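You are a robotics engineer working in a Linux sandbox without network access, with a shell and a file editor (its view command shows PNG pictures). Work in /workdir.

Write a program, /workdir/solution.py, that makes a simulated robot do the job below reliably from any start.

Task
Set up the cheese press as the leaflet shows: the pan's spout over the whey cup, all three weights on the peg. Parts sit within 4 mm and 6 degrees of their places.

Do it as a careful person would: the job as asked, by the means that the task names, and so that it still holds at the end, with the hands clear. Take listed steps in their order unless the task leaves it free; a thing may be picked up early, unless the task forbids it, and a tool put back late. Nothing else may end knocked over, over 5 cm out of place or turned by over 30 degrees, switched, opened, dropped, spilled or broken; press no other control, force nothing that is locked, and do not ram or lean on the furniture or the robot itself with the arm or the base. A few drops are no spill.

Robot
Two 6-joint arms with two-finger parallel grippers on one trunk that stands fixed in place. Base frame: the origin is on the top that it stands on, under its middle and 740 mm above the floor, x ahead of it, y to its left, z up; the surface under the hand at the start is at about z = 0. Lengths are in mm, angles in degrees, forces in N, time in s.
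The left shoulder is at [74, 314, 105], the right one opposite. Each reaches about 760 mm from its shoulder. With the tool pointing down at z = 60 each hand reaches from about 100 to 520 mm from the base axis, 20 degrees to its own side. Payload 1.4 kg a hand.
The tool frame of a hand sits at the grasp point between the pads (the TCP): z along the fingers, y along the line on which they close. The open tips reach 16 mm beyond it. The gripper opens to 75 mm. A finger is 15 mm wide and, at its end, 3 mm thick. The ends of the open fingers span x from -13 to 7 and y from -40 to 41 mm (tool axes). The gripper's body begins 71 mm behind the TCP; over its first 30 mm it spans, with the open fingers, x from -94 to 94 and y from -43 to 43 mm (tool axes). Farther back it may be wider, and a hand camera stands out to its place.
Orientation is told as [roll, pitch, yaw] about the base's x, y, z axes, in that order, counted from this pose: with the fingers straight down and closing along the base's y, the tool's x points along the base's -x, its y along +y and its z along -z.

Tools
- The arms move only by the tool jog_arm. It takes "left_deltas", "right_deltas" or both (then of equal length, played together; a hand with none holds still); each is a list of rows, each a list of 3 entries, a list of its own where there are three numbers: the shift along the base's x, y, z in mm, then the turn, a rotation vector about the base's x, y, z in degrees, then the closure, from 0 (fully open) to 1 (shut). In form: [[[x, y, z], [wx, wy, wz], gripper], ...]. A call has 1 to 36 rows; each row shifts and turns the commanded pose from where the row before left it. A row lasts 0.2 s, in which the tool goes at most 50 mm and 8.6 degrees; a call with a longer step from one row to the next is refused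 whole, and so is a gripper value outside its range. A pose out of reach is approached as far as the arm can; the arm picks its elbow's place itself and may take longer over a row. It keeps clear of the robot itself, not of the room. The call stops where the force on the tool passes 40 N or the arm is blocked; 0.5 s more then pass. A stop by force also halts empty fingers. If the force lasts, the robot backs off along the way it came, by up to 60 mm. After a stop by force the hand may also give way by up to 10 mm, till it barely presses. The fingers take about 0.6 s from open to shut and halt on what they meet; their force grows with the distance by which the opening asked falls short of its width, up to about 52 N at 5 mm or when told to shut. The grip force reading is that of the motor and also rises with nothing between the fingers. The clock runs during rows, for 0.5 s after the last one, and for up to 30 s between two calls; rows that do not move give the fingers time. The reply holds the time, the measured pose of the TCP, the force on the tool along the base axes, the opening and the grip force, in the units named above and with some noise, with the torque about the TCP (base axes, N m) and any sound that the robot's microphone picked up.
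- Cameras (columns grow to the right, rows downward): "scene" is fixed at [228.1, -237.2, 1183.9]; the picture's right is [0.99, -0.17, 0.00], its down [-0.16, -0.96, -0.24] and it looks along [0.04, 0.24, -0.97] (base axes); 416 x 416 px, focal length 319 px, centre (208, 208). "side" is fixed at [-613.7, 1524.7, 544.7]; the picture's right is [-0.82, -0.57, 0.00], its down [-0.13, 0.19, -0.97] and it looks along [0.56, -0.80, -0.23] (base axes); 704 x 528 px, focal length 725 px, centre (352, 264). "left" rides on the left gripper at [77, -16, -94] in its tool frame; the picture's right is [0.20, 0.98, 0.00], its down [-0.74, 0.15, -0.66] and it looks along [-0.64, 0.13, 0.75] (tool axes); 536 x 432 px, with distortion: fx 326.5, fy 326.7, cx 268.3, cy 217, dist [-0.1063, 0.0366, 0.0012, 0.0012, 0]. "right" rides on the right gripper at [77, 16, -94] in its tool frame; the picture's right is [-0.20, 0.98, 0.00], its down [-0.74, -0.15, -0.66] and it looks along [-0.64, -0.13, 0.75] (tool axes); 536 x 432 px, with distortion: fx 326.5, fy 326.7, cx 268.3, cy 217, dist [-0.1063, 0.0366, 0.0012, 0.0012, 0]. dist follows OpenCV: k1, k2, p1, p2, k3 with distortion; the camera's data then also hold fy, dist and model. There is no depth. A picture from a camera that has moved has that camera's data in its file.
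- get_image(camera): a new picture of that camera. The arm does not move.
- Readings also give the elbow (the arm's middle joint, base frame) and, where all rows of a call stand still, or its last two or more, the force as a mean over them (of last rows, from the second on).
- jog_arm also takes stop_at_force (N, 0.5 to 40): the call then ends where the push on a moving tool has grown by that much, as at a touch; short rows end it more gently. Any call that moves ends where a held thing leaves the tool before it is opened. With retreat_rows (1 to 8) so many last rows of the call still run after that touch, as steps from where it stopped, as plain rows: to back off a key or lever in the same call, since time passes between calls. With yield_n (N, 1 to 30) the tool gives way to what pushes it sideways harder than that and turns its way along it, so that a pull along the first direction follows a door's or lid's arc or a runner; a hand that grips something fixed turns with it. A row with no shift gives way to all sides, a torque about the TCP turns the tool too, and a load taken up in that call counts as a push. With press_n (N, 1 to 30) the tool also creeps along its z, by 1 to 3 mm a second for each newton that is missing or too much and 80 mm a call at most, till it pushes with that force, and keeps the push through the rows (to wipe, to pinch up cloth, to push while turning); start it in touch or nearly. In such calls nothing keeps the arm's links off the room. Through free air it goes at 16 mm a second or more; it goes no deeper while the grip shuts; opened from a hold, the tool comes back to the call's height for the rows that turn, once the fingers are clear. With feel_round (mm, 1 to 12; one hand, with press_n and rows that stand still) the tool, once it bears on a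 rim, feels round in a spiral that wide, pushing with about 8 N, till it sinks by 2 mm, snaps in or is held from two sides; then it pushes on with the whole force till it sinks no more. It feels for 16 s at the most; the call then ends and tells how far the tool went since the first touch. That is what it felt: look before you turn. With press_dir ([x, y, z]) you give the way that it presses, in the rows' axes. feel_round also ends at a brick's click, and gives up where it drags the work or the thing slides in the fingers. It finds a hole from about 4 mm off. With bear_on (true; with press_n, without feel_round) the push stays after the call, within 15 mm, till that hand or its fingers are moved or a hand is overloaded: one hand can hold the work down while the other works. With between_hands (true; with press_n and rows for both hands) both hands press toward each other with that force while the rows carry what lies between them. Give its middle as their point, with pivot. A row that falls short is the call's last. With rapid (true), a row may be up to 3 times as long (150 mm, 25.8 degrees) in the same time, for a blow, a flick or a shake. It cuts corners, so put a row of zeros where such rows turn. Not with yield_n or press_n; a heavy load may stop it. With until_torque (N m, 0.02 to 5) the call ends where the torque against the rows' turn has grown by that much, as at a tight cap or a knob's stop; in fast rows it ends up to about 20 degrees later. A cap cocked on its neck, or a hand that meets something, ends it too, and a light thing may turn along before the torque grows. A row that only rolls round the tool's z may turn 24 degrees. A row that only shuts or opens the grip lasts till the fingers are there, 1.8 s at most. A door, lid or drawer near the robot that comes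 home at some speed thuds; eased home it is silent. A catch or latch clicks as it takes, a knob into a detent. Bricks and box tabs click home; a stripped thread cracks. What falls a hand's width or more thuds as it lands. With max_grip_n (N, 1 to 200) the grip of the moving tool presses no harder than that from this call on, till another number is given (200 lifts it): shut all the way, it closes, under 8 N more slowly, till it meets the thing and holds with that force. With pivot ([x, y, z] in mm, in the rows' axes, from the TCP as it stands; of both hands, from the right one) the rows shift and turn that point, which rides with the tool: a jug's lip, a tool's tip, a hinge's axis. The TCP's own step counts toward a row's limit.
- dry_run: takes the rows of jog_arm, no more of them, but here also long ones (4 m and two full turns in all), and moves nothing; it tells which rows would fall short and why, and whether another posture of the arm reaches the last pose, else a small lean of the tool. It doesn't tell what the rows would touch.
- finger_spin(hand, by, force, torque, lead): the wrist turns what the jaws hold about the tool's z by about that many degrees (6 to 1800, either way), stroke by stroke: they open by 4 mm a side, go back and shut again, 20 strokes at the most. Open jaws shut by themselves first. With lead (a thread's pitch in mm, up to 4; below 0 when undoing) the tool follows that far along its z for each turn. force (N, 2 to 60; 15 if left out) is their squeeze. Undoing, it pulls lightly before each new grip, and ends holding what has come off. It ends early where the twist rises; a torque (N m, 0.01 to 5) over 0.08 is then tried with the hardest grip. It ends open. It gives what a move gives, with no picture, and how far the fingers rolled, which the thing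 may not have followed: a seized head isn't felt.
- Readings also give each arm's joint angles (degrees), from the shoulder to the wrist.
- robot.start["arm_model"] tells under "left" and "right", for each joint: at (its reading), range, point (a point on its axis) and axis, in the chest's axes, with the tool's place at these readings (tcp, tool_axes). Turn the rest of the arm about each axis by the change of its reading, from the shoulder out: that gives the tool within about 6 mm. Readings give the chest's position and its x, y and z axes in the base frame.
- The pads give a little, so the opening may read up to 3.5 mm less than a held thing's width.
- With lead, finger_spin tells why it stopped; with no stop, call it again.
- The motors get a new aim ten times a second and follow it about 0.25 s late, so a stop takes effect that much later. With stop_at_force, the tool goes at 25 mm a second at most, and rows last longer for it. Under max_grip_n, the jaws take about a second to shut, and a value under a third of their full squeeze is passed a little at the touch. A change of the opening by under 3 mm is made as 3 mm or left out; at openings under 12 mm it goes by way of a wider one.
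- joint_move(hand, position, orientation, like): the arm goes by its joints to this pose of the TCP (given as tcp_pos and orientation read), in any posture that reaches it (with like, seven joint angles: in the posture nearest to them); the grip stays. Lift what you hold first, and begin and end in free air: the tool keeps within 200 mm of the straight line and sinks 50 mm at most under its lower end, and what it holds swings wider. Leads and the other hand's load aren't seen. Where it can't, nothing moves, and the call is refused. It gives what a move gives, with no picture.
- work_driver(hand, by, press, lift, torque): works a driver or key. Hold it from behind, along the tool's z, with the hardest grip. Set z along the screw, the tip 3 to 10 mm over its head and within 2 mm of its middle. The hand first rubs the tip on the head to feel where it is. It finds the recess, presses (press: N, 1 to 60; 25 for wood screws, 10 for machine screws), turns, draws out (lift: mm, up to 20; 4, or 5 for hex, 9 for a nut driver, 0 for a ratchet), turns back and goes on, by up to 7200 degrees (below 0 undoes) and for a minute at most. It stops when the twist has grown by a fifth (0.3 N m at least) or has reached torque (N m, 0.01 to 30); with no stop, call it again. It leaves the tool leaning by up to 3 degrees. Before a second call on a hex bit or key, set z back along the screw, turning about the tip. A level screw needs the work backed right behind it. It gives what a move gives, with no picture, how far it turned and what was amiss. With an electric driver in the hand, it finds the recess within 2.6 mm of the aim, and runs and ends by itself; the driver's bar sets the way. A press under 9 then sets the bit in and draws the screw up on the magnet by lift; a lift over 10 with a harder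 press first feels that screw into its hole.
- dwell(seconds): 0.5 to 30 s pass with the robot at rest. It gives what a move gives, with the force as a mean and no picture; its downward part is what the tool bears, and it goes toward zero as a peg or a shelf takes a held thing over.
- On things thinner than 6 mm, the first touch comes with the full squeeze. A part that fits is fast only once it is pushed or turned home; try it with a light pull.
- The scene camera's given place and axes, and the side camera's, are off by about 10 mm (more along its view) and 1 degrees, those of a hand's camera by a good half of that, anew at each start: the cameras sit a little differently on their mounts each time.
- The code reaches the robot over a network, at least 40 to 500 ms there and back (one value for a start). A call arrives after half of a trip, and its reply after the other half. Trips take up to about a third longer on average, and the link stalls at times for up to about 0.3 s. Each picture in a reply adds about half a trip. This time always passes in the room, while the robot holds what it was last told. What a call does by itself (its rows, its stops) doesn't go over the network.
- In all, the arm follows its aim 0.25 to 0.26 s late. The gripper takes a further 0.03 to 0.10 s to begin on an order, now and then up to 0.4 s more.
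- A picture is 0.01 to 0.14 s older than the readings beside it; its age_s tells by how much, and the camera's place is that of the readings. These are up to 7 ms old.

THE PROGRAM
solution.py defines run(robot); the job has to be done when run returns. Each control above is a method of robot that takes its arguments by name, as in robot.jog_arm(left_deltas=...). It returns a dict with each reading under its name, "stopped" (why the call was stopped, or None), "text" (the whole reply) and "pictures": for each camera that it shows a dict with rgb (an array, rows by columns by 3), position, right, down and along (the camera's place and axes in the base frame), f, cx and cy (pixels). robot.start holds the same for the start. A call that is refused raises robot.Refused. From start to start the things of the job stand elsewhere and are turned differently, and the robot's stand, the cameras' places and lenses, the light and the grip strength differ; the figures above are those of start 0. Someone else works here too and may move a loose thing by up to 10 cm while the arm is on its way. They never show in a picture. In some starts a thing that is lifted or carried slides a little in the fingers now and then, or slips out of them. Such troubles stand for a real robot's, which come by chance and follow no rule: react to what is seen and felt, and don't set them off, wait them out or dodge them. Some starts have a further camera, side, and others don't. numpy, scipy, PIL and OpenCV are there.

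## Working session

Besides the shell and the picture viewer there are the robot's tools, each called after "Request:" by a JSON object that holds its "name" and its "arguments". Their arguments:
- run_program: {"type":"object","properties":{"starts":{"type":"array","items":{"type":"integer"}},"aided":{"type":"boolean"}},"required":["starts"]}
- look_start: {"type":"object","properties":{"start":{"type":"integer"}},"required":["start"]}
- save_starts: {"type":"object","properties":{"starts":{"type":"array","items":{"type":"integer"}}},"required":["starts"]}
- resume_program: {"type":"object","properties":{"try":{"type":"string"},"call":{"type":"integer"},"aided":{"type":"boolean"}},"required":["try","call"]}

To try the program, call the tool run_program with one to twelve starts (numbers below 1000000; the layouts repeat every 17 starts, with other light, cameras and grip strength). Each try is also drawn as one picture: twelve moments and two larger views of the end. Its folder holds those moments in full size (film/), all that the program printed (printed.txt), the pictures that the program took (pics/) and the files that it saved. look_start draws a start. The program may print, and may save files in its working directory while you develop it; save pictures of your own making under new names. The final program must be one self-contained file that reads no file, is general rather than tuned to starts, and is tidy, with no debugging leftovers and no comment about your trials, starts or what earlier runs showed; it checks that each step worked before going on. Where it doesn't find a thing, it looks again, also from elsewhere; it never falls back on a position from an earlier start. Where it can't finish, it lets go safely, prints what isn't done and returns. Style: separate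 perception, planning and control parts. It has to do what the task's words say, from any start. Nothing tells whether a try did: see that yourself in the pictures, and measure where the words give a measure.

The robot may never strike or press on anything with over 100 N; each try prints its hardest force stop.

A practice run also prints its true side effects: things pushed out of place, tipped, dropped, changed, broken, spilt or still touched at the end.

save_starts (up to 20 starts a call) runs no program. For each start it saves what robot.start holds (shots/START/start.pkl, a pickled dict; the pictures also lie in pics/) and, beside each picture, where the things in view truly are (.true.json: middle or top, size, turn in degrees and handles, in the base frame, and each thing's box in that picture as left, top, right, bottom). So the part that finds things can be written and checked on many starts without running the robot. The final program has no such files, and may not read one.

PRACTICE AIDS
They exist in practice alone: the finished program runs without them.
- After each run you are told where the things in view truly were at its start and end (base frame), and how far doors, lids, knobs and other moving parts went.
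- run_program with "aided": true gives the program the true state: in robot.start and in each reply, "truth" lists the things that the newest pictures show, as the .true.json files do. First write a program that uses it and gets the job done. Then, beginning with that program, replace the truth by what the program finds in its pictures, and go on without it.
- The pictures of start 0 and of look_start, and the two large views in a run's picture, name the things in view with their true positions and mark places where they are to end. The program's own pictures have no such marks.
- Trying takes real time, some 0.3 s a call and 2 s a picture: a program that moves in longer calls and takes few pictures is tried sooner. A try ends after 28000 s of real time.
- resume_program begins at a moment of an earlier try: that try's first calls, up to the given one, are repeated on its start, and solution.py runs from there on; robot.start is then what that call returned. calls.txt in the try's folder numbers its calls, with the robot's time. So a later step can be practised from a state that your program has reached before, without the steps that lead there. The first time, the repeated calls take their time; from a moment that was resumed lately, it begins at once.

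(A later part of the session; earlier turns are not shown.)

```bash
cd /workdir && cat src/9_*.py
```

```text
# ======================================================================================
# The job
# ======================================================================================

# A seat lies on a parent. The entry is the height over it at which the part first may touch, and
# guides are (thing, height) whose axes the part has to meet there.
Seat = namedtuple('Seat', 'parent local entry guides', defaults=((),))
TRIES = 9
SURE = .8


class Missing(Trouble):
    """A thing isn't where it was thought to be."""

    def __init__(self, thing):
        super().__init__(f'the {thing.kind.name} was not in sight')
        self.thing = thing


class NotFound(Trouble):
    """A thing is nowhere to be seen."""


def seat_pose(seat, height=0):
    """A pose over the seat. At the entry it is in line with the guides, wherever they truly stand."""
    pose = seat.parent.pose() @ seat.local
    offsets = [carry(inverse(pose) @ thing.pose(), np.array([(0, 0, z)]))[0, :2] for thing, z in seat.guides]
    return pose @ shift(*np.mean(offsets or [(0, 0)], axis=0) * np.clip(1.5 * height / seat.entry, 0, 1), height)


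def points_at_stake(thing, seat):
    """Points round a thing's foot as it hovers over its seat, and round what it has to meet."""
    radius = thing.shape.half[1] * 1.1
    points = [carry(seat_pose(seat), ring(radius, seat.entry + z, 10)) for z in (1, HOVER + 8)]
    points += [carry(guide.pose(), ring(12, z - 40, 4)) for guide, z in seat.guides if guide.kind is POST]
    points += [carry(seat_pose(seat), ring(12, 30, 12, 90))] * (thing.kind is PAN)
    return np.concatenate(points)


def misfit(thing, seat):
    """How far a thing is from its seat: sideways, upward, and in degrees."""
    offset, period = inverse(seat_pose(seat)) @ thing.pose(), thing.kind.period
    yaw = (bearing(offset[:3, 0]) + period / 2) % period - period / 2 if period else 0
    return norm(offset[:2, 3]), offset[2, 3], np.hypot(tilt(offset), yaw)


def is_seated(thing, seat):
    across, above, angle = misfit(thing, seat)
    return across < 3.5 and abs(above) < 3.5 and angle < 4


class Job:
    def __init__(self, robot):
        self.robot, self.world = robot, World(robot.start)
        self.hands = {limb: Hand(robot, name, limb) for name, limb in self.world.limbs.items()}
        add = self.world.add
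        self.base, self.plate, self.mould, self.pan, self.follower, self.cup, self.rack, self.block = (
            add(kind) for kind in (BASE, PLATE, MOULD, PAN, FOLLOWER, CUP, RACK, BLOCK))
        self.weights, self.posts = [add(WEIGHT) for _ in range(3)], []
        self.todo, self.done = [], {}

    def leaflet(self):
        """The steps in their order. The holes that lie farthest from the rack are filled first."""
        base, rack_place = self.base, self.rack.pose()[:3, 3]
        shoulder = min((limb.kinematics.shoulder for limb in self.hands), key=lambda place: norm(place - rack_place))
        holes = sorted(shift(*HOLES.T, 20), key=lambda hole: -norm((base.pose() @ hole)[:3, 3] - shoulder))
        posts = sorted(self.posts, key=lambda post: norm(post.pose()[:3, 3] - shoulder))
        weights = sorted(self.weights, key=lambda weight: -weight.pose()[0, 3])
        return [(self.cup, Seat(base, shift(CUP_SEAT, 0, 6), 5)),
                (self.pan, Seat(base, shift(z=50), 4)),
                (self.mould, Seat(base, shift(z=56), 14, [(self.pan, 10)])),
                (self.follower, Seat(base, shift(z=111), 25, [(self.mould, 70)])),
                (self.block, Seat(base, shift(z=123), 25, [(self.follower, 35)])),
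                *[(post, Seat(base, hole, 30)) for post, hole in zip(posts, holes)],
                (self.plate, Seat(base, shift(z=168), 37, [(post, 180) for post in posts])),
                *[(weight, Seat(base, shift(z=z), 273 - z, [(self.plate, 100)]))
                  for weight, z in zip(weights, (182, 208, 234))]]

    # ---------------------------------------------------------------- moving about

    def route(self, limb, joints, wanted=28):
        space = Space(self.world, limb, other_at=self.world.other(limb).joints())
        if norm(joints - limb.joints()) > 1:
            path = plan_route(space, limb.joints(), joints, self.world.random, wanted)
            self.hands[limb].follow(path[1:], LADEN if space.held else FAST)

    def travel(self, limb, tool):
        """Takes a hand to a pose by a clear route; the other arm makes way if it must."""
        joints, other = limb.kinematics.solve(tool), self.world.other(limb)
        if np.isnan(joints).any():
            raise OutOfReach('the pose is too far')
        if Space(self.world, limb, other_at=other.joints()).gaps(joints[None])[0, -1] < 15:
            self.rest(other)
        try:
            self.route(limb, joints)
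        except OutOfReach:
            self.rest(other)
            self.route(limb, joints)

    def rest(self, limb, swings=(20, 50, 85, 125)):
        """Takes an arm out of the way, to the first of the swings at which it is clear of everything."""
        self.route(limb, plan_rest(self.world, limb, swings))

    def unfold(self):
        """Lifts both hands straight off the table and swings them back, out of the scene camera's view."""
        for limb, hand in self.hands.items():
            tool = limb.pose()
            swing = bearing(tool[:3, 3] - limb.kinematics.shoulder)
            lean = turn('z', swing) @ turn('y', -16) @ turn('z', -swing)
            rise = hand.line(tool, frame((*tool[:2, 3], max(tool[2, 3], 185)), (lean @ tool)[:3, :3]))
            rests = np.array([beside_shoulder(limb, angle) for angle in (swing * limb.kinematics.side, PARKED)])
            hand.follow(np.r_[rise[1:], limb.kinematics.solve(rests)], FAST)

    # ---------------------------------------------------------------- looking

    def picture(self, name):
        return self.world.develop(name, self.robot.get_image(camera=name)['pictures'][name])

    def look(self, limb, wanted=()):
        """Takes a picture with a hand and measures what it shows. Returns the things that were seen."""
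        return self.world.observe(self.picture(self.hands[limb].name), wanted)

    def watch(self, limb, points, other_at=None, least=25, **options):
        """Brings a hand's camera to where it sees the points. Returns whether it got there."""
        other_at = self.world.other(limb).joints() if other_at is None else other_at
        for joints in plan_views(self.world, limb, points, other_at, least, **options)[:3]:
            try:
                self.route(limb, joints, least + 3)
            except OutOfReach:
                continue
            self.hands[limb].open(OPENING)
            return True
        return False

    def nearest_free(self, place):
        limbs = [limb for limb in self.hands if not self.world.held_by(limb)]
        return min(limbs, key=lambda limb: norm(limb.kinematics.shoulder[:2] - place))

    def survey(self):
        """Finds all parts, and learns from the base where the arms truly are."""
        self.unfold()
        overview = self.picture('scene')
        for thing in self.world.things:
            self.world.find(overview, thing, TABLE_AREA)
        self.world.note_bare_table(overview)
        for limb in self.hands:
            self.world.calibrate(self.picture(self.hands[limb].name))
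        for limb in self.hands:
            self.learn_arm(limb)
        self.find_missing()
        self.rack.shape = rack(SOCKETS, False)
        for x in SOCKETS:
            post = self.world.add(POST)
            post.put(self.rack, self.rack.pose() @ shift(x), variance(.5, .5, .3, 1.5, 1.5, .1))
            post.located = True
            self.posts.append(post)
        self.todo = self.leaflet()

    def learn_arm(self, limb):
        """Looks at the base from several sides."""
        visited, seen = [], 0
        while seen < 3 and len(visited) < 8:
            if not self.base.located:
                self.search(self.base)
            self.watch(limb, carry(self.base.pose(), ring(100, 50, 16)), least=45, unlike=visited, distance=280)
            visited.append(limb.joints())
            picture = self.picture(self.hands[limb].name)
            self.world.calibrate(picture)
            seen += self.base in self.world.observe(picture, [self.base])
            self.base.located = len(visited) - seen not in (2, 4)
        self.rest(limb)

    def find_missing(self):
        for thing in self.world.things:
            if not thing.located:
                self.search(thing)

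    def search(self, thing):
        """Looks for a thing from above the table, then with the hands: near its last place first."""
        world, last = self.world, thing.last_place
        for limb in self.hands:
            self.rest(limb, (PARKED, 85, 50))
        overview = self.picture('scene')
        world.review(overview, set(world.located()) - set(self.done) - {self.rack, *self.posts})
        if last is not None and world.find(overview, thing, around(last, 130)):
            return
        if world.find(overview, thing, TABLE_AREA):
            return
        centres = list(mesh((220, 420), range(-520, 600, 210)))
        if last is not None:
            centres = [last, last] + sorted(centres, key=lambda centre: norm(centre - last))
        visited = []
        for centre in centres:
            limb = self.nearest_free(centre)
            if self.watch(limb, ring(100, 20, 12, *centre), least=35, unlike=visited[-1:], distance=320):
                visited.append(limb.joints())
                picture = self.picture(self.hands[limb].name)
                world.observe(picture, ())
                if world.find(picture, thing, around(centre, 150)):
                    return
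        raise NotFound(f'the {thing.kind.name} was not found')

    # ---------------------------------------------------------------- picking up

    def pick(self, thing, seat):
        """Grips a thing and lifts it. Returns the move that the grasp was chosen for."""
        world, grip, move = self.world, thing.kind.grip, None
        self.see_facing(thing)
        across, above, _ = misfit(thing, seat)
        lift = max(38, seat.entry + HOVER - above) if across < 20 else 38
        for _ in range(4):
            last, move = move, plan_move(world, thing, lift, seat_pose(seat), seat.entry, move and move.limb)
            limb, hand = move.limb, self.hands[move.limb]
            ready = thing.pose() @ move.grasp @ shift(z=-APPROACH)
            off = to_twist(inverse(ready) @ limb.pose())
            if last and norm(off[:3]) < 14 and norm(off[3:]) < 12:
                break
            hand.open(grip.opening)
            self.travel(limb, ready)
            self.expect(limb, thing)
        try:
            self.grip(hand, thing, move.grasp)
        except Trouble:
            thing.spoilt.append(thing.pose() @ move.grasp)
            world.disturb(thing)
            hand.open(grip.opening)
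            hand.glide(limb.pose() @ shift(z=-(inverse(ready) @ limb.pose())[2, 3]))
            raise
        world.take(limb, thing, move.grasp)
        hand.settle(shift(z=lift) @ limb.pose(), across=6, along=6, tries=2)
        self.expect(limb, thing)
        return move

    def grip(self, hand, thing, grasp):
        grip = thing.kind.grip
        hand.settle(thing.pose() @ grasp @ shift(z=-32), across=2.5, along=3, tries=2)
        self.expect(hand.limb, thing)
        hand.settle(thing.pose() @ grasp, across=1.6, along=1.6, tries=4)
        hand.shut(grip.force)
        if not hand.holds(grip.width):
            raise Trouble(f'the fingers shut to {hand.limb.width:.0f} mm on the {thing.kind.name}')

    def expect(self, limb, thing):
        if thing not in self.look(limb, [thing]):
            raise Missing(thing)

    def see_facing(self, thing):
        """Looks at a thing from above until it shows which way it faces."""
        visited = []
        while not thing.facing_known:
            if len(visited) == 4:
                raise Trouble(f'the {thing.kind.name} does not show which way it faces')
            limb = self.nearest_free(thing.pose()[:2, 3])
            self.watch(limb, carry(thing.pose(), ring(95, 18, 16)), least=35, unlike=visited, distance=260)
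            visited.append(limb.joints())
            self.expect(limb, thing)

    # ---------------------------------------------------------------- putting down

    def place(self, thing, seat):
        """Carries the held thing over its seat, lines it up by sight, and lowers it. Leaves it gripped."""
        limb, hover = thing.parent, seat.entry + HOVER
        hand, turned = self.hands[limb], plan_placing(self.world, thing, seat_pose(seat), seat.entry)

        def tool_at(height):
            return seat_pose(seat, height) @ turned @ inverse(thing.local)

        clear = standoff(seat_pose(seat), seat.entry)
        self.travel(limb, tool_at(clear))
        for _ in range(3):
            self.world.let_slide(thing, 1.5)
            self.line_up(hand, thing, seat, tool_at)
            try:
                hand.settle(tool_at(seat.entry + 3.5), thing.local[:3, 3], 1.1, 2.5, 6)
                if self.lower(hand, thing, seat, tool_at):
                    return
            except (Missing, OutOfReach):
                hand.press(tool_at(clear))
                raise
            hand.press(tool_at(hover))
        raise Trouble(f'the {thing.kind.name} would not go in')

    def line_up(self, hand, thing, seat, tool_at):
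        """Hovers the thing over its seat. The other hand watches, from further sides while doubt is left."""
        limb, hover, watcher = hand.limb, seat.entry + HOVER, self.world.other(hand.limb)
        sweep = limb.kinematics.solve(np.array([limb.pose(), tool_at(0), tool_at(0) @ shift(z=-RETREAT)]))
        sweep, mate = sweep[~np.isnan(sweep).any(1)], seat.guides[0][0] if seat.guides else seat.parent
        for view in range(1 if mate is self.world.table else 3):
            doubt = self.world.doubt_between(thing, mate)
            if view and spread(doubt) < SURE and thing.facing_known:
                break
            if not self.watch(watcher, points_at_stake(thing, seat), sweep, doubt=doubt):
                self.rest(watcher)
            for round_ in range(4):
                self.check(thing, seat)
                off = to_twist(inverse(limb.pose()) @ tool_at(hover))
                if norm(off[3:]) > 15:
                    raise Trouble(f'the {thing.kind.name} has turned in the hand')
                if view + round_ and norm(hand.miss(tool_at(hover), thing.local[:3, 3])[:2]) < 2.5:
                    break
                hand.settle(tool_at(hover), thing.local[:3, 3], 2, 3, 2)

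    def check(self, thing, seat):
        """Both hands look at the held thing and at what it goes on."""
        supports = [support for support, _ in seat.guides] + [self.base] * (seat.parent is self.base)
        seen = set()
        for limb in (thing.parent, self.world.other(thing.parent)):
            seen.update(self.look(limb, [thing] + supports))
        if thing not in seen:
            raise Missing(thing)
        if supports and not seen.intersection(supports):
            raise Missing(self.base)

    def lower(self, hand, thing, seat, tool_at):
        """Lowers the thing in steps, pushing a little where it sticks. Returns whether it is seen to sit."""
        for _ in range(3):
            above, push = misfit(thing, seat)[1], 0
            while above > 1.5 and push < 12:
                step = 6 if push or above > seat.entry - 10 or above < 12 else min(20, above - 6)
                hand.press(tool_at(max(above - step, -.5)), push, 1.5 * (push > 3))
                before, above = above, misfit(thing, seat)[1]
                push = push + 3 if before - above < 1.5 else 0
            if push:
                hand.press(hand.limb.pose())
            self.check(thing, seat)
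            across, above, _ = misfit(thing, seat)
            if push >= 12 or above < 2.5 and (across < 1.7 or not seat.guides):
                break
            if above < 2.5:
                hand.press(tool_at(4))
                hand.press(tool_at(3))
        return is_seated(thing, seat)

    def release(self, thing, parent):
        """Lets go without a jerk, draws back along the fingers, and looks at the thing."""
        limb = thing.parent
        hand = self.hands[limb]
        hand.unload()
        self.world.leave(thing, parent)
        hand.open(release_width(thing.kind))
        hand.glide(limb.pose() @ shift(z=-RETREAT))
        wanted = [thing] + [parent] * (parent is self.base)
        if thing not in self.look(limb, wanted) + self.look(self.world.other(limb), wanted):
            self.watch(limb, carry(thing.pose(), thing.shape.balls()[:, :3] * (1.2, 1.2, 1)))
            self.expect(limb, thing)
        self.see_facing(thing)

    def set_aside(self, thing):
        """Puts the held thing down where it can stand, to be gripped anew."""
        if thing.kind is POST:
            free = [x for x in SOCKETS if all(misfit(post, Seat(self.rack, shift(x), 24))[0] > 20
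                                              for post in self.posts if post is not thing)]
            seat = Seat(self.rack, shift(free[0]), 24)
        else:
            seat = Seat(self.world.table, plan_stopover(self.world, thing), BOARD)
        self.place(thing, seat)
        self.release(thing, self.rack if thing.kind is POST else None)

    # ---------------------------------------------------------------- the steps

    def fit(self, thing, seat):
        """Brings one part to its seat from wherever it is, and sees that it sits there."""
        setbacks, trouble = 0, None
        for _ in range(TRIES):
            try:
                if trouble:
                    last, trouble = trouble, None
                    self.recover(last)
                self.find_missing()
                move = None
                if not thing.held:
                    move, setbacks = self.pick(thing, seat), 0
                if setbacks >= 2:
                    self.set_aside(thing)
                elif move and norm(move.goal - seat_pose(seat)) > 25:
                    self.place(thing, Seat(self.world.table, move.goal, move.entry))
                    self.release(thing, None)
                else:
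                    self.place(thing, seat)
                    self.release(thing, seat.parent)
                    if is_seated(thing, seat):
                        return
            except NotFound:
                raise
            except Trouble as error:
                trouble, setbacks = error, setbacks + 1
        raise Trouble(f'the {thing.kind.name} is not in its place' + (f': {trouble}' if trouble else ''))

    def recover(self, trouble):
        """Brings the belief up to date after something has gone amiss."""
        for limb, hand in self.hands.items():
            thing = self.world.held_by(limb)
            if thing:
                hand.wait()
                if not hand.holds(thing.kind.grip.width):
                    self.world.lose(thing)
                    hand.open(thing.kind.grip.opening)
                elif isinstance(trouble, Missing) and trouble.thing is thing:
                    self.world.let_slide(thing, 8)
        if isinstance(trouble, Missing) and not trouble.thing.held:
            self.world.lose(trouble.thing)

    def assemble(self):
        while self.todo:
            thing, seat = self.todo[0]
            self.fit(thing, seat)
            self.done[thing] = self.todo.pop(0)[1]

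    def inspect(self):
        """Looks the press over from both sides, and puts what is not in its place back on the list."""
        for limb in self.hands:
            if self.watch(limb, carry(self.base.pose(), np.r_[ring(75, 60, 10), ring(50, 220, 6)]), least=40, distance=330):
                self.look(limb, list(self.done))
            self.rest(limb)
        self.todo = [(thing, seat) for thing, seat in self.done.items() if not is_seated(thing, seat)]

    def withdraw(self):
        """Puts down whatever a hand still holds, and takes both hands away."""
        for limb, hand in self.hands.items():
            thing = self.world.held_by(limb)
            with suppress(Trouble):
                if thing:
                    self.set_aside(thing)
            with suppress(Trouble):
                if thing and thing.held:
                    hand.sink()
                    self.release(thing, None)
            with suppress(Trouble):
                self.rest(limb)


def run(robot):
    job = Job(robot)
    try:
        job.survey()
        job.assemble()
        job.inspect()
    except Trouble as trouble:
        print(f'Stopped: {trouble}.')
    job.withdraw()
    if job.todo or not job.done:
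        print('Not in place:', ', '.join(thing.kind.name for thing, _ in job.todo) or 'all parts')
    else:
        print('The cheese press is set up.')
```

```bash
cd /workdir && cat dev/build.py dev/trace.py dev/wrap.py dev/rep.sh dev/ed.py dev/dv.py; cat tmp/t.py; ls runs | tail -30; df -h /workdir | tail -1
```

```text
"""build.py [final] [resume=path]"""
import sys,glob
a=dict(x.split('=') if '=' in x else (x,1) for x in sys.argv[1:])
s=''.join(open(f).read() for f in sorted(glob.glob('/workdir/src/[0-9]*.py'))).rstrip('\n')+'\n'
if 'final' not in a:
    s+=f"\nRESUME = {a.get('resume')!r}\n"+open('/workdir/dev/trace.py').read()+open('/workdir/dev/wrap.py').read()
compile(s,'solution.py','exec');open('/workdir/solution.py','w').write(s);print(len(s.split('\n')),'lines')
TRACE = ['survey', 'fit', 'pick', 'place', 'lower', 'release', 'search', 'watch', 'rest', 'recover', 'set_aside', 'learn_arm', 'withdraw', 'line_up', 'inspect', 'see_facing']


# ---- dev wrapper (never part of the final program) ----
import os, sys, time, pickle, traceback, json, io
np.set_printoptions(precision=1, suppress=True, linewidth=200)
cv2.setNumThreads(1)
_NAMES = {'cheese press base': BASE, 'guide post': POST, 'whey cup': CUP, 'drip pan': PAN, 'filled cheese mould': MOULD,
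          'round follower': FOLLOWER, 'pusher block': BLOCK, 'pressing plate': PLATE, 'iron weight': WEIGHT}
_KINDS = [BASE, CUP, PAN, MOULD, FOLLOWER, BLOCK, POST, PLATE, WEIGHT, RACK]
class _D: n = 0; t = 0; truth = None; fits = []; out = None; job = None; pic = None; picn = 0
def _log(*a):
    print(*a, file=_D.out, flush=True)
def _short(t): return t.kind.name.split()[-1][:3]
class _Robot:
    def __init__(s, r): s._r = r; s.Refused = r.Refused; s.start = r.start
    def __getattr__(s, name):
        f = getattr(s._r, name)
        def call(*a, **k):
            if name == 'get_image': _flush()
            rep = f(*a, **k); _D.n += 1; _D.t = rep.get('time_s', _D.t)
            _D.truth = rep.pop('truth', None) or (None if name == 'get_image' else _D.truth)
            _D.last = rep if name not in ('get_image', 'dry_run') else getattr(_D, 'last', rep)
            if name == 'dry_run':
                if 'fall short' in rep['text']: _log(f'  #{_D.n} ! ' + rep['text'][:200])
            elif name != 'get_image':
                extra = [l for l in rep['text'].split('\n') if l and not l.startswith(('left_', 'right_', 'chest', 'time_s', 'truth')) and 'joints allow' not in l]
                if extra or rep['stopped']: _log(f'  #{_D.n} ! {rep["stopped"]} {extra}'[:400])
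            return rep
        return call
def _true(t):
    k = _NAMES[t['name']]; off = {'cheese press base': 36.5, 'drip pan': 26.5}.get(t['name'], 0)
    return frame(t['centre']) @ turn('z', t['yaw']) @ shift(-off, 0, -t['size'][2] / 2)
def _err(thing):
    c = [t for t in _D.truth or [] if _NAMES.get(t['name']) is thing.kind]
    if not c: return ''
    off = {BASE.name: 36.5, PAN.name: 26.5}.get(thing.kind.name, 0)
    mid = lambda t: carry(thing.pose(), np.array([(off, 0, t['size'][2] / 2)]))[0] - t['centre']
    t = min(c, key=lambda t: norm(mid(t))); e = mid(t)
    return f"[{e[0]:.0f},{e[1]:.0f},{e[2]:.0f}|{tilt(thing.pose()):.0f}/{t['tilt']:.0f}]"
def _flush():
    if _D.pic is None: return
    p, n, name = _D.pic; S = 1.5
    im = cv2.resize(np.ascontiguousarray(p.raw[..., ::-1]), None, fx=S, fy=S, interpolation=cv2.INTER_CUBIC)
    for t, T, good in _D.fits:
        P, D = t.visible(T)
        if not len(P): continue
        u, nn, _ = t.linearise(T, P, D); o, c = p.nearest_edges(u, nn, 1.5); w = c / (1 + (o / .9) ** 4)
        for a, b in zip(u, w):
            c = ((a + .5) * S - .5) * 16
            cv2.circle(im, (int(c[0]), int(c[1])), 14, ((0, 255, 0) if good else (255, 255, 0)) if b > .35 else (0, 0, 255), -1, cv2.LINE_AA, 4)
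    cv2.putText(im, f'{n} {name}', (4, 22), 0, .8, (0, 255, 255), 2)
    cv2.imwrite(f'ov/{n:03d}.jpg', im, [1, 88]); _D.fits = []; _D.pic = None
def _patch(cls, name):
    def deco(f):
        o = getattr(cls, name); setattr(cls, name, lambda s, *a, **k: f(o, s, *a, **k))
    return deco
@_patch(World, 'develop')
def _(o, s, name, data):
    p = o(s, name, data); p.raw = np.asarray(data['rgb']); _D.pic = p, _D.n, name
    cv2.imwrite(f'raw/{_D.n:03d}.png', p.raw[..., ::-1]); _snap(f'raw/{_D.n:03d}.pkl', (s, name, {k: v for k, v in data.items() if k != 'rgb'}, _D.truth))
    return p
@_patch(World, 'try_fit')
def _(o, s, picture, thing, *a):
    f = o(s, picture, thing, *a); e = inverse(picture.camera.pose()) @ thing.pose()
    if a and _D.tried and not (f.quality > max(_D.tried[1].quality + .12, GOOD_FIT + .05) and f.points > .7 * _D.tried[1].points): return f
    _D.wide = f'W{_D.tried[1].quality * 100:.0f}>' if a and _D.tried else ''
    _D.tried = (thing, f, norm((f.pose - e)[:3, 3]), s.tracker(picture, thing)); return f
@_patch(World, 'measure')
def _(o, s, picture, thing, *a, **k):
    _D.tried = None; g = o(s, picture, thing, *a, **k)
    if _D.tried:
        _, f, d, t = _D.tried; _D.fits.append((t, f.pose, g))
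        _D.words.append((thing, f"{'' if g else '~'}{_short(thing)}{_D.wide}{f.quality * 100:.0f}/{f.points}d{d:.0f}"))
    return g
_D.words = []
@_patch(World, 'observe')
def _(o, s, picture, *a, **k):
    _D.words = []; r = o(s, picture, *a, **k)
    _log(f'  #{_D.n} see {_D.pic[2][0] if _D.pic else "?"}:', ' '.join(w + _err(t) for t, w in _D.words)); return r
@_patch(World, 'find')
def _(o, s, picture, thing, *a, **k):
    r = o(s, picture, thing, *a, **k)
    _log(f'  #{_D.n} find {_short(thing)} {bool(r)} {thing.pose()[:3, 3]} {_err(thing)}')
    if r: _D.fits.append((s.tracker(picture, thing), inverse(picture.camera.pose()) @ thing.pose(), True))
    return r
@_patch(World, 'doubt_between')
def _(o, s, *a):
    r = o(s, *a); _log(f'  doubt {spread(r):.2f} z{r[2, 2] ** .5:.2f}'); return r
@_patch(World, 'find_spout')
def _(o, s, picture, pan):
    b = bearing(pan.pose()[:3, 0]); k, pan.facing_known = pan.facing_known, False; o(s, picture, pan)
    tr = [t['yaw'] for t in _D.truth or [] if t['name'] == 'drip pan']
    _log(f'  spout {pan.facing_known} {b:.1f}>{bearing(pan.pose()[:3, 0]):.1f} {tr}'); pan.facing_known |= k
@_patch(World, 'calibrate')
def _(o, s, picture):
    if picture.limb.calibrated: return
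    r = o(s, picture); _log(f'  #{_D.n} calibrate {picture.limb.calibrated}', to_twist(inverse(picture.limb.told_mount) @ picture.camera.local)); return r
@_patch(Hand, 'follow')
def _(o, s, path, pace, *a, **k):
    before = s.limb.pose()
    try: o(s, path, pace, *a, **k)
    finally:
        T = s.kinematics.tool(path[-1]); m = s.limb.pose()
        _log(f"  #{_D.n} t{_D.t:.0f} mv {s.name[0]} v{pace.shift} n{len(path)} d{norm((T - before)[:3, 3]):.0f} to{T[:3, 3].round().astype(int)} off{(m - T)[:3, 3]} {norm(to_twist(inverse(T) @ m)[3:]):.1f}deg F{np.round(_D.last[s.name + '_ft_force']).astype(int)} ")
_D.sends = []
@_patch(Hand, 'send')
def _(o, s, commands, **k):
    e = dict(h=s.name, n=_D.n, t0=_D.t, c0=s.command.copy(), q0=s.limb.readings.copy(), cs=np.array(commands), load=s.limb.load, bias=s.bias.copy(), fr=s.friction.copy(), who=[f.name for f in traceback.extract_stack()])
    o(s, commands, **k); e.update(q=s.limb.readings.copy(), t=_D.t, F=_D.last[s.name + '_ft_force'], M=_D.last[s.name + '_ft_torque']); _D.sends.append(e)
for _n in ('open', 'shut'):
    @_patch(Hand, _n)
    def _(o, s, *a, _n=_n, **k):
        r = o(s, *a, **k); _log(f"  #{_D.n} {_n} {s.name[0]} {a} -> w{s.limb.width} f{_D.last[s.name + '_finger_force']}"); return r
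for _n in TRACE:
    @_patch(Job, _n)
    def _(o, s, *a, _n=_n, **k):
        if _n == 'see_facing' and a[0].facing_known: return
        _log(f"{_n} {' '.join(_short(x) if isinstance(x, Thing) else s.hands[x].name for x in a if isinstance(x, (Thing, Limb)))} #{_D.n} t{_D.t:.0f}")
        if _n == 'fit': _snap(f'snap/{_D.n}.pkl', s)
        try: r = o(s, *a, **k)
        except Trouble as e:
            if not hasattr(e, 'told'): e.told = 1; _log(f'TROUBLE in {_n}: {e!r} @{[f.name for f in traceback.extract_tb(e.__traceback__) if f.name[0] not in "_<"]}')
            raise
        if isinstance(r, (bool, np.bool_)) and not r: _log(f'  {_n} -> {r}')
        if _n in ('lower', 'fit'): _log(f'  {_n} misfit', np.array(misfit(*a[-3 if _n == 'lower' else 0:][:2])))
        if isinstance(r, Move): _log(f'  move {s.hands[r.limb].name} goal {r.goal[:3, 3]} value {r.value:.2f} lean {180 - tilt(r.grasp):.0f} grasp {r.grasp[:3, 3]} held {(inverse(a[0].local))[:3, 3]}')
        return r
class _P(pickle.Pickler):
    def persistent_id(s, x):
        if isinstance(x, _Robot): return 'robot'
        if isinstance(x, Kind): return ('kind', x.name)
        if isinstance(x, Shape):
            for k in _KINDS:
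                if x is k.shape: return ('shape', k.name)
        if isinstance(x, type) and globals().get(x.__name__) is x: return ('class', x.__name__)
        if isinstance(x, Trouble): return ('class', 'Trouble')
class _U(pickle.Unpickler):
    def persistent_load(s, p):
        if p == 'robot': return s.robot
        if p[0] == 'class': return globals()[p[1]]
        k = next(k for k in _KINDS if k.name == p[1]); return k if p[0] == 'kind' else k.shape
def _snap(path, x):
    with open(path, 'wb') as f: _P(f).dump(x)
def _load(path, robot=None):
    u = _U(open(path, 'rb')); u.robot = robot; return u.load()
_run = run
def run(robot):
    _D.out = open('out.txt', 'w'); t0 = time.time()
    for d in ('ov', 'raw', 'snap'): os.makedirs(d, exist_ok=True)
    r = _Robot(robot); _D.last = robot.start; _D.truth = robot.start.pop('truth', None)
    try:
        if RESUME:
            _D.n = int(RESUME.split('/')[-1][:-4]); job = _load(RESUME, r); Job.survey = lambda s: None
            Job.__init__ = lambda s, robot: s.__dict__.update(job.__dict__) or [setattr(h, 'robot', robot) for h in s.hands.values()] and None
        _run(r)
    except Exception as e:
        _log(traceback.format_exc() if not isinstance(e, Trouble) else 'GAVE UP'); print('EXC', repr(e)[:100])
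    try:
        _flush(); tr = robot.get_image(camera='scene').get('truth')
        b = _true(next(t for t in tr if t['name'] == 'cheese press base')); w = []
        for t in tr:
            k = _NAMES.get(t['name'])
            if k in (None, BASE): continue
            T = inverse(b) @ _true(t); xy = T[:2, 3] - (CUP_SEAT * (k is CUP), 0)
            w.append(f"{k.name.split()[-1][:3]}{min(norm(xy - h) for h in (HOLES if k is POST else [0])):.1f}z{T[2, 3]:.0f}" + (f"y{(bearing(T[:3, 0]) + k.period / 2) % k.period - k.period / 2:.0f}" if k.period else '') + (f"t{t['tilt']:.0f}" if t['tilt'] > .5 else ''))
        _log('final', *w)
    except Exception: pass
    pickle.dump(_D.sends, open('sends.pkl', 'wb'))
    _flush(); _log(f'end #{_D.n} t{_D.t:.0f} real{time.time() - t0:.0f} cpu{time.process_time():.0f}')
#!/bin/bash
# rep.sh NNN : troubles per start
for d in /workdir/runs/$1_start*; do echo "== ${d##*start} $(grep '^end' $d/out.txt) $(grep '^final' $d/out.txt)"; grep -E '^(TROUBLE|search|set_aside|Traceback|.* ! |  lower -> )' $d/out.txt | sed 's/TROUBLE in //' | cut -c1-${W:-170} | uniq -c | head -${N:-10}; done
def sub(p,*pairs):
    s=open(p).read()
    for a,b in pairs:
        assert s.count(a)==1,(p,a,s.count(a))
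        s=s.replace(a,b)
    open(p,'w').write(s)
def cut(p,a,b,new):
    s=open(p).read();i=s.index(a);j=s.index(b,i) if b else len(s);open(p,'w').write(s[:i]+new+s[j:])
"""src + wrapper helpers for loading snapshots"""
import glob as _g, os as _o
_o.environ.setdefault('OPENBLAS_NUM_THREADS','1')
for _f in sorted(_g.glob('/workdir/src/[0-9]*.py')): exec(compile(open(_f).read(),_f,'exec'))
RESUME=None;TRACE=[]
exec(compile(open('/workdir/dev/wrap.py').read(),'wrap','exec'))
_D.out=sys.stdout;load=_load;D=_D;flush=_flush;short=_short;err=_err
_fc=_U.find_class
_U.find_class=lambda s,m,n: globals()[n] if m.startswith('<') else pickle.Unpickler.find_class(s,m,n)
def rundir(k): return sorted(_g.glob(f'/workdir/runs/*{k}*'))[-1]
def shot(k,n):
    d=rundir(k);W,name,data,truth=_load(f'{d}/raw/{n:03d}.pkl');data['rgb']=cv2.imread(f'{d}/raw/{n:03d}.png')[...,::-1];_D.truth=truth;_D.n=n
    p=Picture(data);p.camera,p.limb=W.cameras[name],W.limbs.get(name);p.raw=data['rgb'];_D.pic=p,n,name;_D.fits=[]
    if p.limb: p.mask(gripper_solids(p.limb.width),p.camera.local)
    return W,p
def show():
    n=_D.pic[1];os.chdir('/workdir/tmp');os.makedirs('ov',exist_ok=True);_flush();cv2.imwrite('a.png',cv2.imread(f'ov/{n:03d}.jpg'))
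exec(open('/workdir/dev/dv.py').read())
W,p=shot('018_start124',826);L=W.limbs['left'];R=W.limbs['right'];th=W.held_by(L);W.observe(p,[th])
R.readings=R.kinematics.solve(beside_shoulder(R,20))-R.errors[0];R.cached=None
stop=plan_stopover(W,th);print(stop[:3,3],[s[:2,3] for s in stopovers(W,th)])
t=plan_placing(W,th,stop,BOARD);tool=stop@shift(z=standoff(stop,BOARD))@t@inverse(th.local);q=L.kinematics.solve(tool)
sp=Space(W,L,other_at=R.joints());print(L.joints(),q);print(sp.gaps(np.array([L.joints(),q])));print([short(t) for t in W.located() if t.parent is not L]);print(W.things[0].pose()[:3,3])
for k in range(3):
  nodes=via_points(sp,np.array([L.joints(),q]),500,W.random);g=sp.gaps(nodes);print(len(nodes),(g.min(1)>17).sum(),(g.min(1)>8).sum())
  try: print(plan_route(sp,L.joints(),q,W.random))
  except Trouble as e: print(e)
011_start1
012_start1
013_start1
014_start1
015_start1
016_start1
017_start102
017_start103
017_start104
017_start105
017_start106
017_start107
017_start108
017_start109
017_start110
017_start111
017_start112
017_start113
018_start114
018_start115
018_start116
018_start117
018_start118
018_start119
018_start121
018_start122
018_start123
018_start124
018_start125
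018_start129
/dev/vda        252G  6.1G   76G   8% /
```

```bash
cd /workdir && time python3 tmp/t.py 2>&1 | tail -30; W=200 N=14 dev/rep.sh 018
```

```text
  #826 see l: wei73/94d1[-2,-3,1|0/0] wei78/223d1[-2,-4,0|1/1]
[265. -65.   0.] [array([280.,  -5.]), array([220.,  10.]), array([340., -20.]), array([265., -65.]), array([205., -50.]), array([325., -80.]), array([175.,  55.]), array([160.,  -5.])]
[ -6.8   3.  122.2  16.3  92.3   2.3] [ 60.7   8.  111.1  21.6  90.3   0.7]
[[43.3 60.  52.  52.  56.6 60.  60.  40.2 52.6 60.  60.  60.  60.  60.  60.  24.9 60.  49.9 60.  60.  60.  60. ]
 [60.  60.  52.  52.  60.  60.  60.  60.  60.  60.  60.  60.  60.  60.  60.  60.  60.  60.  60.  60.  60.  60. ]]
['bas', 'pla', 'mou', 'pan', 'fol', 'cup', 'pos', 'blo', 'wei', 'wei', 'pos', 'pos', 'pos', 'pos']
[381.5 154.3  -0.1]
498 225 254
no route
498 210 250
no route
498 228 261
no route
== 114 end #889 t1283 real2268 cpu185 final pos0.5z20 pos0.6z20 pos0.2z20 pos0.4z20 cup1.3z6 pan0.7z50y0 mou1.9z56 fol1.3z110 blo0.9z122 pla1.1z168y0 wei0.9z234 wei0.1z208 wei0.1z182
      1   lower -> False
      1 place: OutOfReach('no route') @['place', 'travel', 'route', 'plan_route']
      1 place: Trouble('the weight lies badly in the hand') @['place', 'plan_placing']
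      1 set_aside wei #741 t1090
      2   lower -> False
== 115 end #704 t1022 real1842 cpu161 final pos0.4z20 pos1.2z20 pos0.6z20 pos1.1z20 cup1.7z6 pan0.0z50y-2 mou2.1z56 fol1.0z110 blo1.2z122 pla1.0z168y0 wei1.3z234 wei0.2z208 wei0.2z182
== 116 end #878 t919 real1907 cpu173 final pos0.3z20 pos0.3z20 pos1.1z20 pos1.3z20 cup1.1z6 pan1.2z50y1 mou3.8z56 fol3.8z110 blo2.9z122 pla1.2z168y0 wei1.1z208 wei1.1z234 wei0.7z182
      1   lower -> False
== 117 end #781 t852 real1699 cpu156 final pos0.7z20 pos0.7z20 pos1.1z20 pos0.7z20 cup1.2z6 pan0.8z50y0 mou1.8z56 fol1.6z110 blo1.5z122 pla0.9z168y1 wei0.6z234 wei0.9z208 wei0.5z182
      1   lower -> False
== 118 end #839 t1164 real2090 cpu172 final pos1.1z20 pos1.9z20 pos1.5z20 pos0.2z20 cup1.7z6 pan0.9z50y-1 mou2.1z56 fol3.5z110 blo2.6z122 pla1.9z168y0 wei2.6z234 wei2.6z208 wei1.7z182
      2 rest: OutOfReach('no route') @['rest', 'route', 'plan_route']
      1 set_aside fol #210 t333
      1   lower -> False
== 119 end #795 t887 real1822 cpu165 final pos0.5z20 pos1.3z20 pos1.0z20 pos0.6z20 cup2.2z6 pan2.2z50y-1 mou1.1z56 fol2.3z110 blo2.1z122 pla1.1z168y1 wei174.5z4t10 wei1.1z208 wei0.2z182
      2 place: Trouble('the weight lies badly in the hand') @['place', 'plan_placing']
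      1 set_aside wei #768 t856
      1 place: Trouble('the weight lies badly in the hand') @['place', 'plan_placing']
      1 set_aside wei #769 t858
      1 place: Trouble('the weight lies badly in the hand') @['place', 'plan_placing']
      1 set_aside wei #770 t860
      1 place: Trouble('the weight lies badly in the hand') @['place', 'plan_placing']
      1 set_aside wei #771 t861
      1 place: Trouble('the weight lies badly in the hand') @['place', 'plan_placing']
      1 set_aside wei #772 t863
      1 place: Trouble('the weight lies badly in the hand') @['place', 'plan_placing']
      1 set_aside wei #773 t864
      1 place: Trouble('the weight lies badly in the hand') @['place', 'plan_placing']
      1 set_aside wei #774 t866
== 121 end #788 t822 real1672 cpu143 final pos0.3z20 pos0.5z20 pos0.9z20 pos1.4z20 cup0.7z6 pan2.0z50y1 mou2.1z56 fol1.7z110 blo1.7z122 pla0.7z168y0 wei1.6z234 wei0.6z208 wei0.8z182
== 122 end #1085 t1164 real2213 cpu189 final pos0.7z20 pos1.3z20 pos0.5z20 pos0.3z20 cup1.7z6 pan0.9z50y1 mou0.7z56 fol2.1z110 blo2.0z122 pla1.2z168y0 wei0.7z234 wei2.1z208 wei2.1z182
      1   #40 ! stopped in row 7 (right hand): the held thing left the tool; the commanded pose is now the measured one ['stopped in row 7 (right hand): the held thing left the tool; the commanded pose is now
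      1 pick: Stopped('the right arm stopped: stopped in row 7 (right hand): the held thing left the tool; the commanded pose is now the measured one') @['pick', 'settle', 'glide', 'follow', 'send']
      1 search cup #42 t85
      1   #259 ! stopped in row 6 (left hand): the held thing left the tool; the commanded pose is now the measured one ['stopped in row 6 (left hand): the held thing left the tool; the commanded pose is now 
      1 pick: Stopped('the left arm stopped: stopped in row 6 (left hand): the held thing left the tool; the commanded pose is now the measured one') @['pick', 'settle', 'glide', 'follow', 'send']
      1 search mou #261 t328
      1   #748 ! stopped in row 5 (left hand): the held thing left the tool; the commanded pose is now the measured one ['stopped in row 5 (left hand): the held thing left the tool; the commanded pose is now 
      1 place: Stopped('the left arm stopped: stopped in row 5 (left hand): the held thing left the tool; the commanded pose is now the measured one') @['place', 'travel', 'route', 'follow', 'send']
      1 search pla #750 t835
      1   #1002 ! stopped in row 7 (left hand): the held thing left the tool; the commanded pose is now the measured one ['stopped in row 7 (left hand): the held thing left the tool; the commanded pose is now
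      1 pick: Stopped('the left arm stopped: stopped in row 7 (left hand): the held thing left the tool; the commanded pose is now the measured one') @['pick', 'settle', 'glide', 'follow', 'send']
      1 search wei #1004 t1075
== 123 end #922 t997 real1953 cpu171 final pos0.8z20 pos0.4z20 pos1.2z20 pos1.3z20 cup1.1z6 pan1.5z50y0 mou1.1z56 fol1.4z110 blo1.2z122 pla0.4z168y1 wei0.4z234 wei0.4z208 wei0.7z182
      1 pick: Missing('the follower was not in sight') @['pick', 'expect']
      1 search fol #190 t249
      1   #672 ! stopped in row 7 (left hand): the held thing left the tool; the commanded pose is now the measured one ['stopped in row 7 (left hand): the held thing left the tool; the commanded pose is now 
      1 pick: Stopped('the left arm stopped: stopped in row 7 (left hand): the held thing left the tool; the commanded pose is now the measured one') @['pick', 'settle', 'glide', 'follow', 'send']
      1 search wei #674 t754
== 124 end #855 t1094 real2124 cpu221 final pos1.1z20 pos0.9z20 pos1.1z20 pos0.2z20 cup0.9z6 pan1.0z50y-1 mou1.3z56 fol2.2z110 blo2.2z122 pla1.4z168y0 wei261.8z7t16 wei199.7z8 wei207.5z8
      2 place: Trouble('the weight lies badly in the hand') @['place', 'plan_placing']
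      1 set_aside wei #828 t992
      1 place: OutOfReach('no route') @['place', 'travel', 'route', 'plan_route']
      1 set_aside wei #831 t1006
      1 place: OutOfReach('no route') @['place', 'travel', 'route', 'plan_route']
      1 set_aside wei #832 t1019
      1 place: OutOfReach('no route') @['place', 'travel', 'route', 'plan_route']
      1 set_aside wei #833 t1028
      1 place: OutOfReach('no route') @['place', 'travel', 'route', 'plan_route']
      1 set_aside wei #834 t1037
      1 place: OutOfReach('no route') @['place', 'travel', 'route', 'plan_route']
      1 set_aside wei #835 t1046
      1 place: OutOfReach('no route') @['place', 'travel', 'route', 'plan_route']
      1 set_aside wei #836 t1056
== 125 end #866 t1002 real1950 cpu178 final pos1.0z20 pos0.8z20 pos1.5z20 pos0.7z20 cup1.0z6 pan0.1z50y1 mou0.9z56 fol1.9z110 blo0.9z122 pla0.2z168y0 wei1.6z234 wei1.1z208 wei1.6z182
      2   lower -> False
== 129 end #810 t918 real1837 cpu158 final pos1.3z20t1 pos0.3z20 pos1.4z20t1 pos0.3z20 cup1.4z6 pan1.5z50y-1 mou1.0z56 fol1.2z110 blo1.2z122 pla1.2z168y-3 wei0.5z234 wei0.6z208 wei1.6z182
real	0m11.750s
user	0m11.525s
sys	0m0.208s
```

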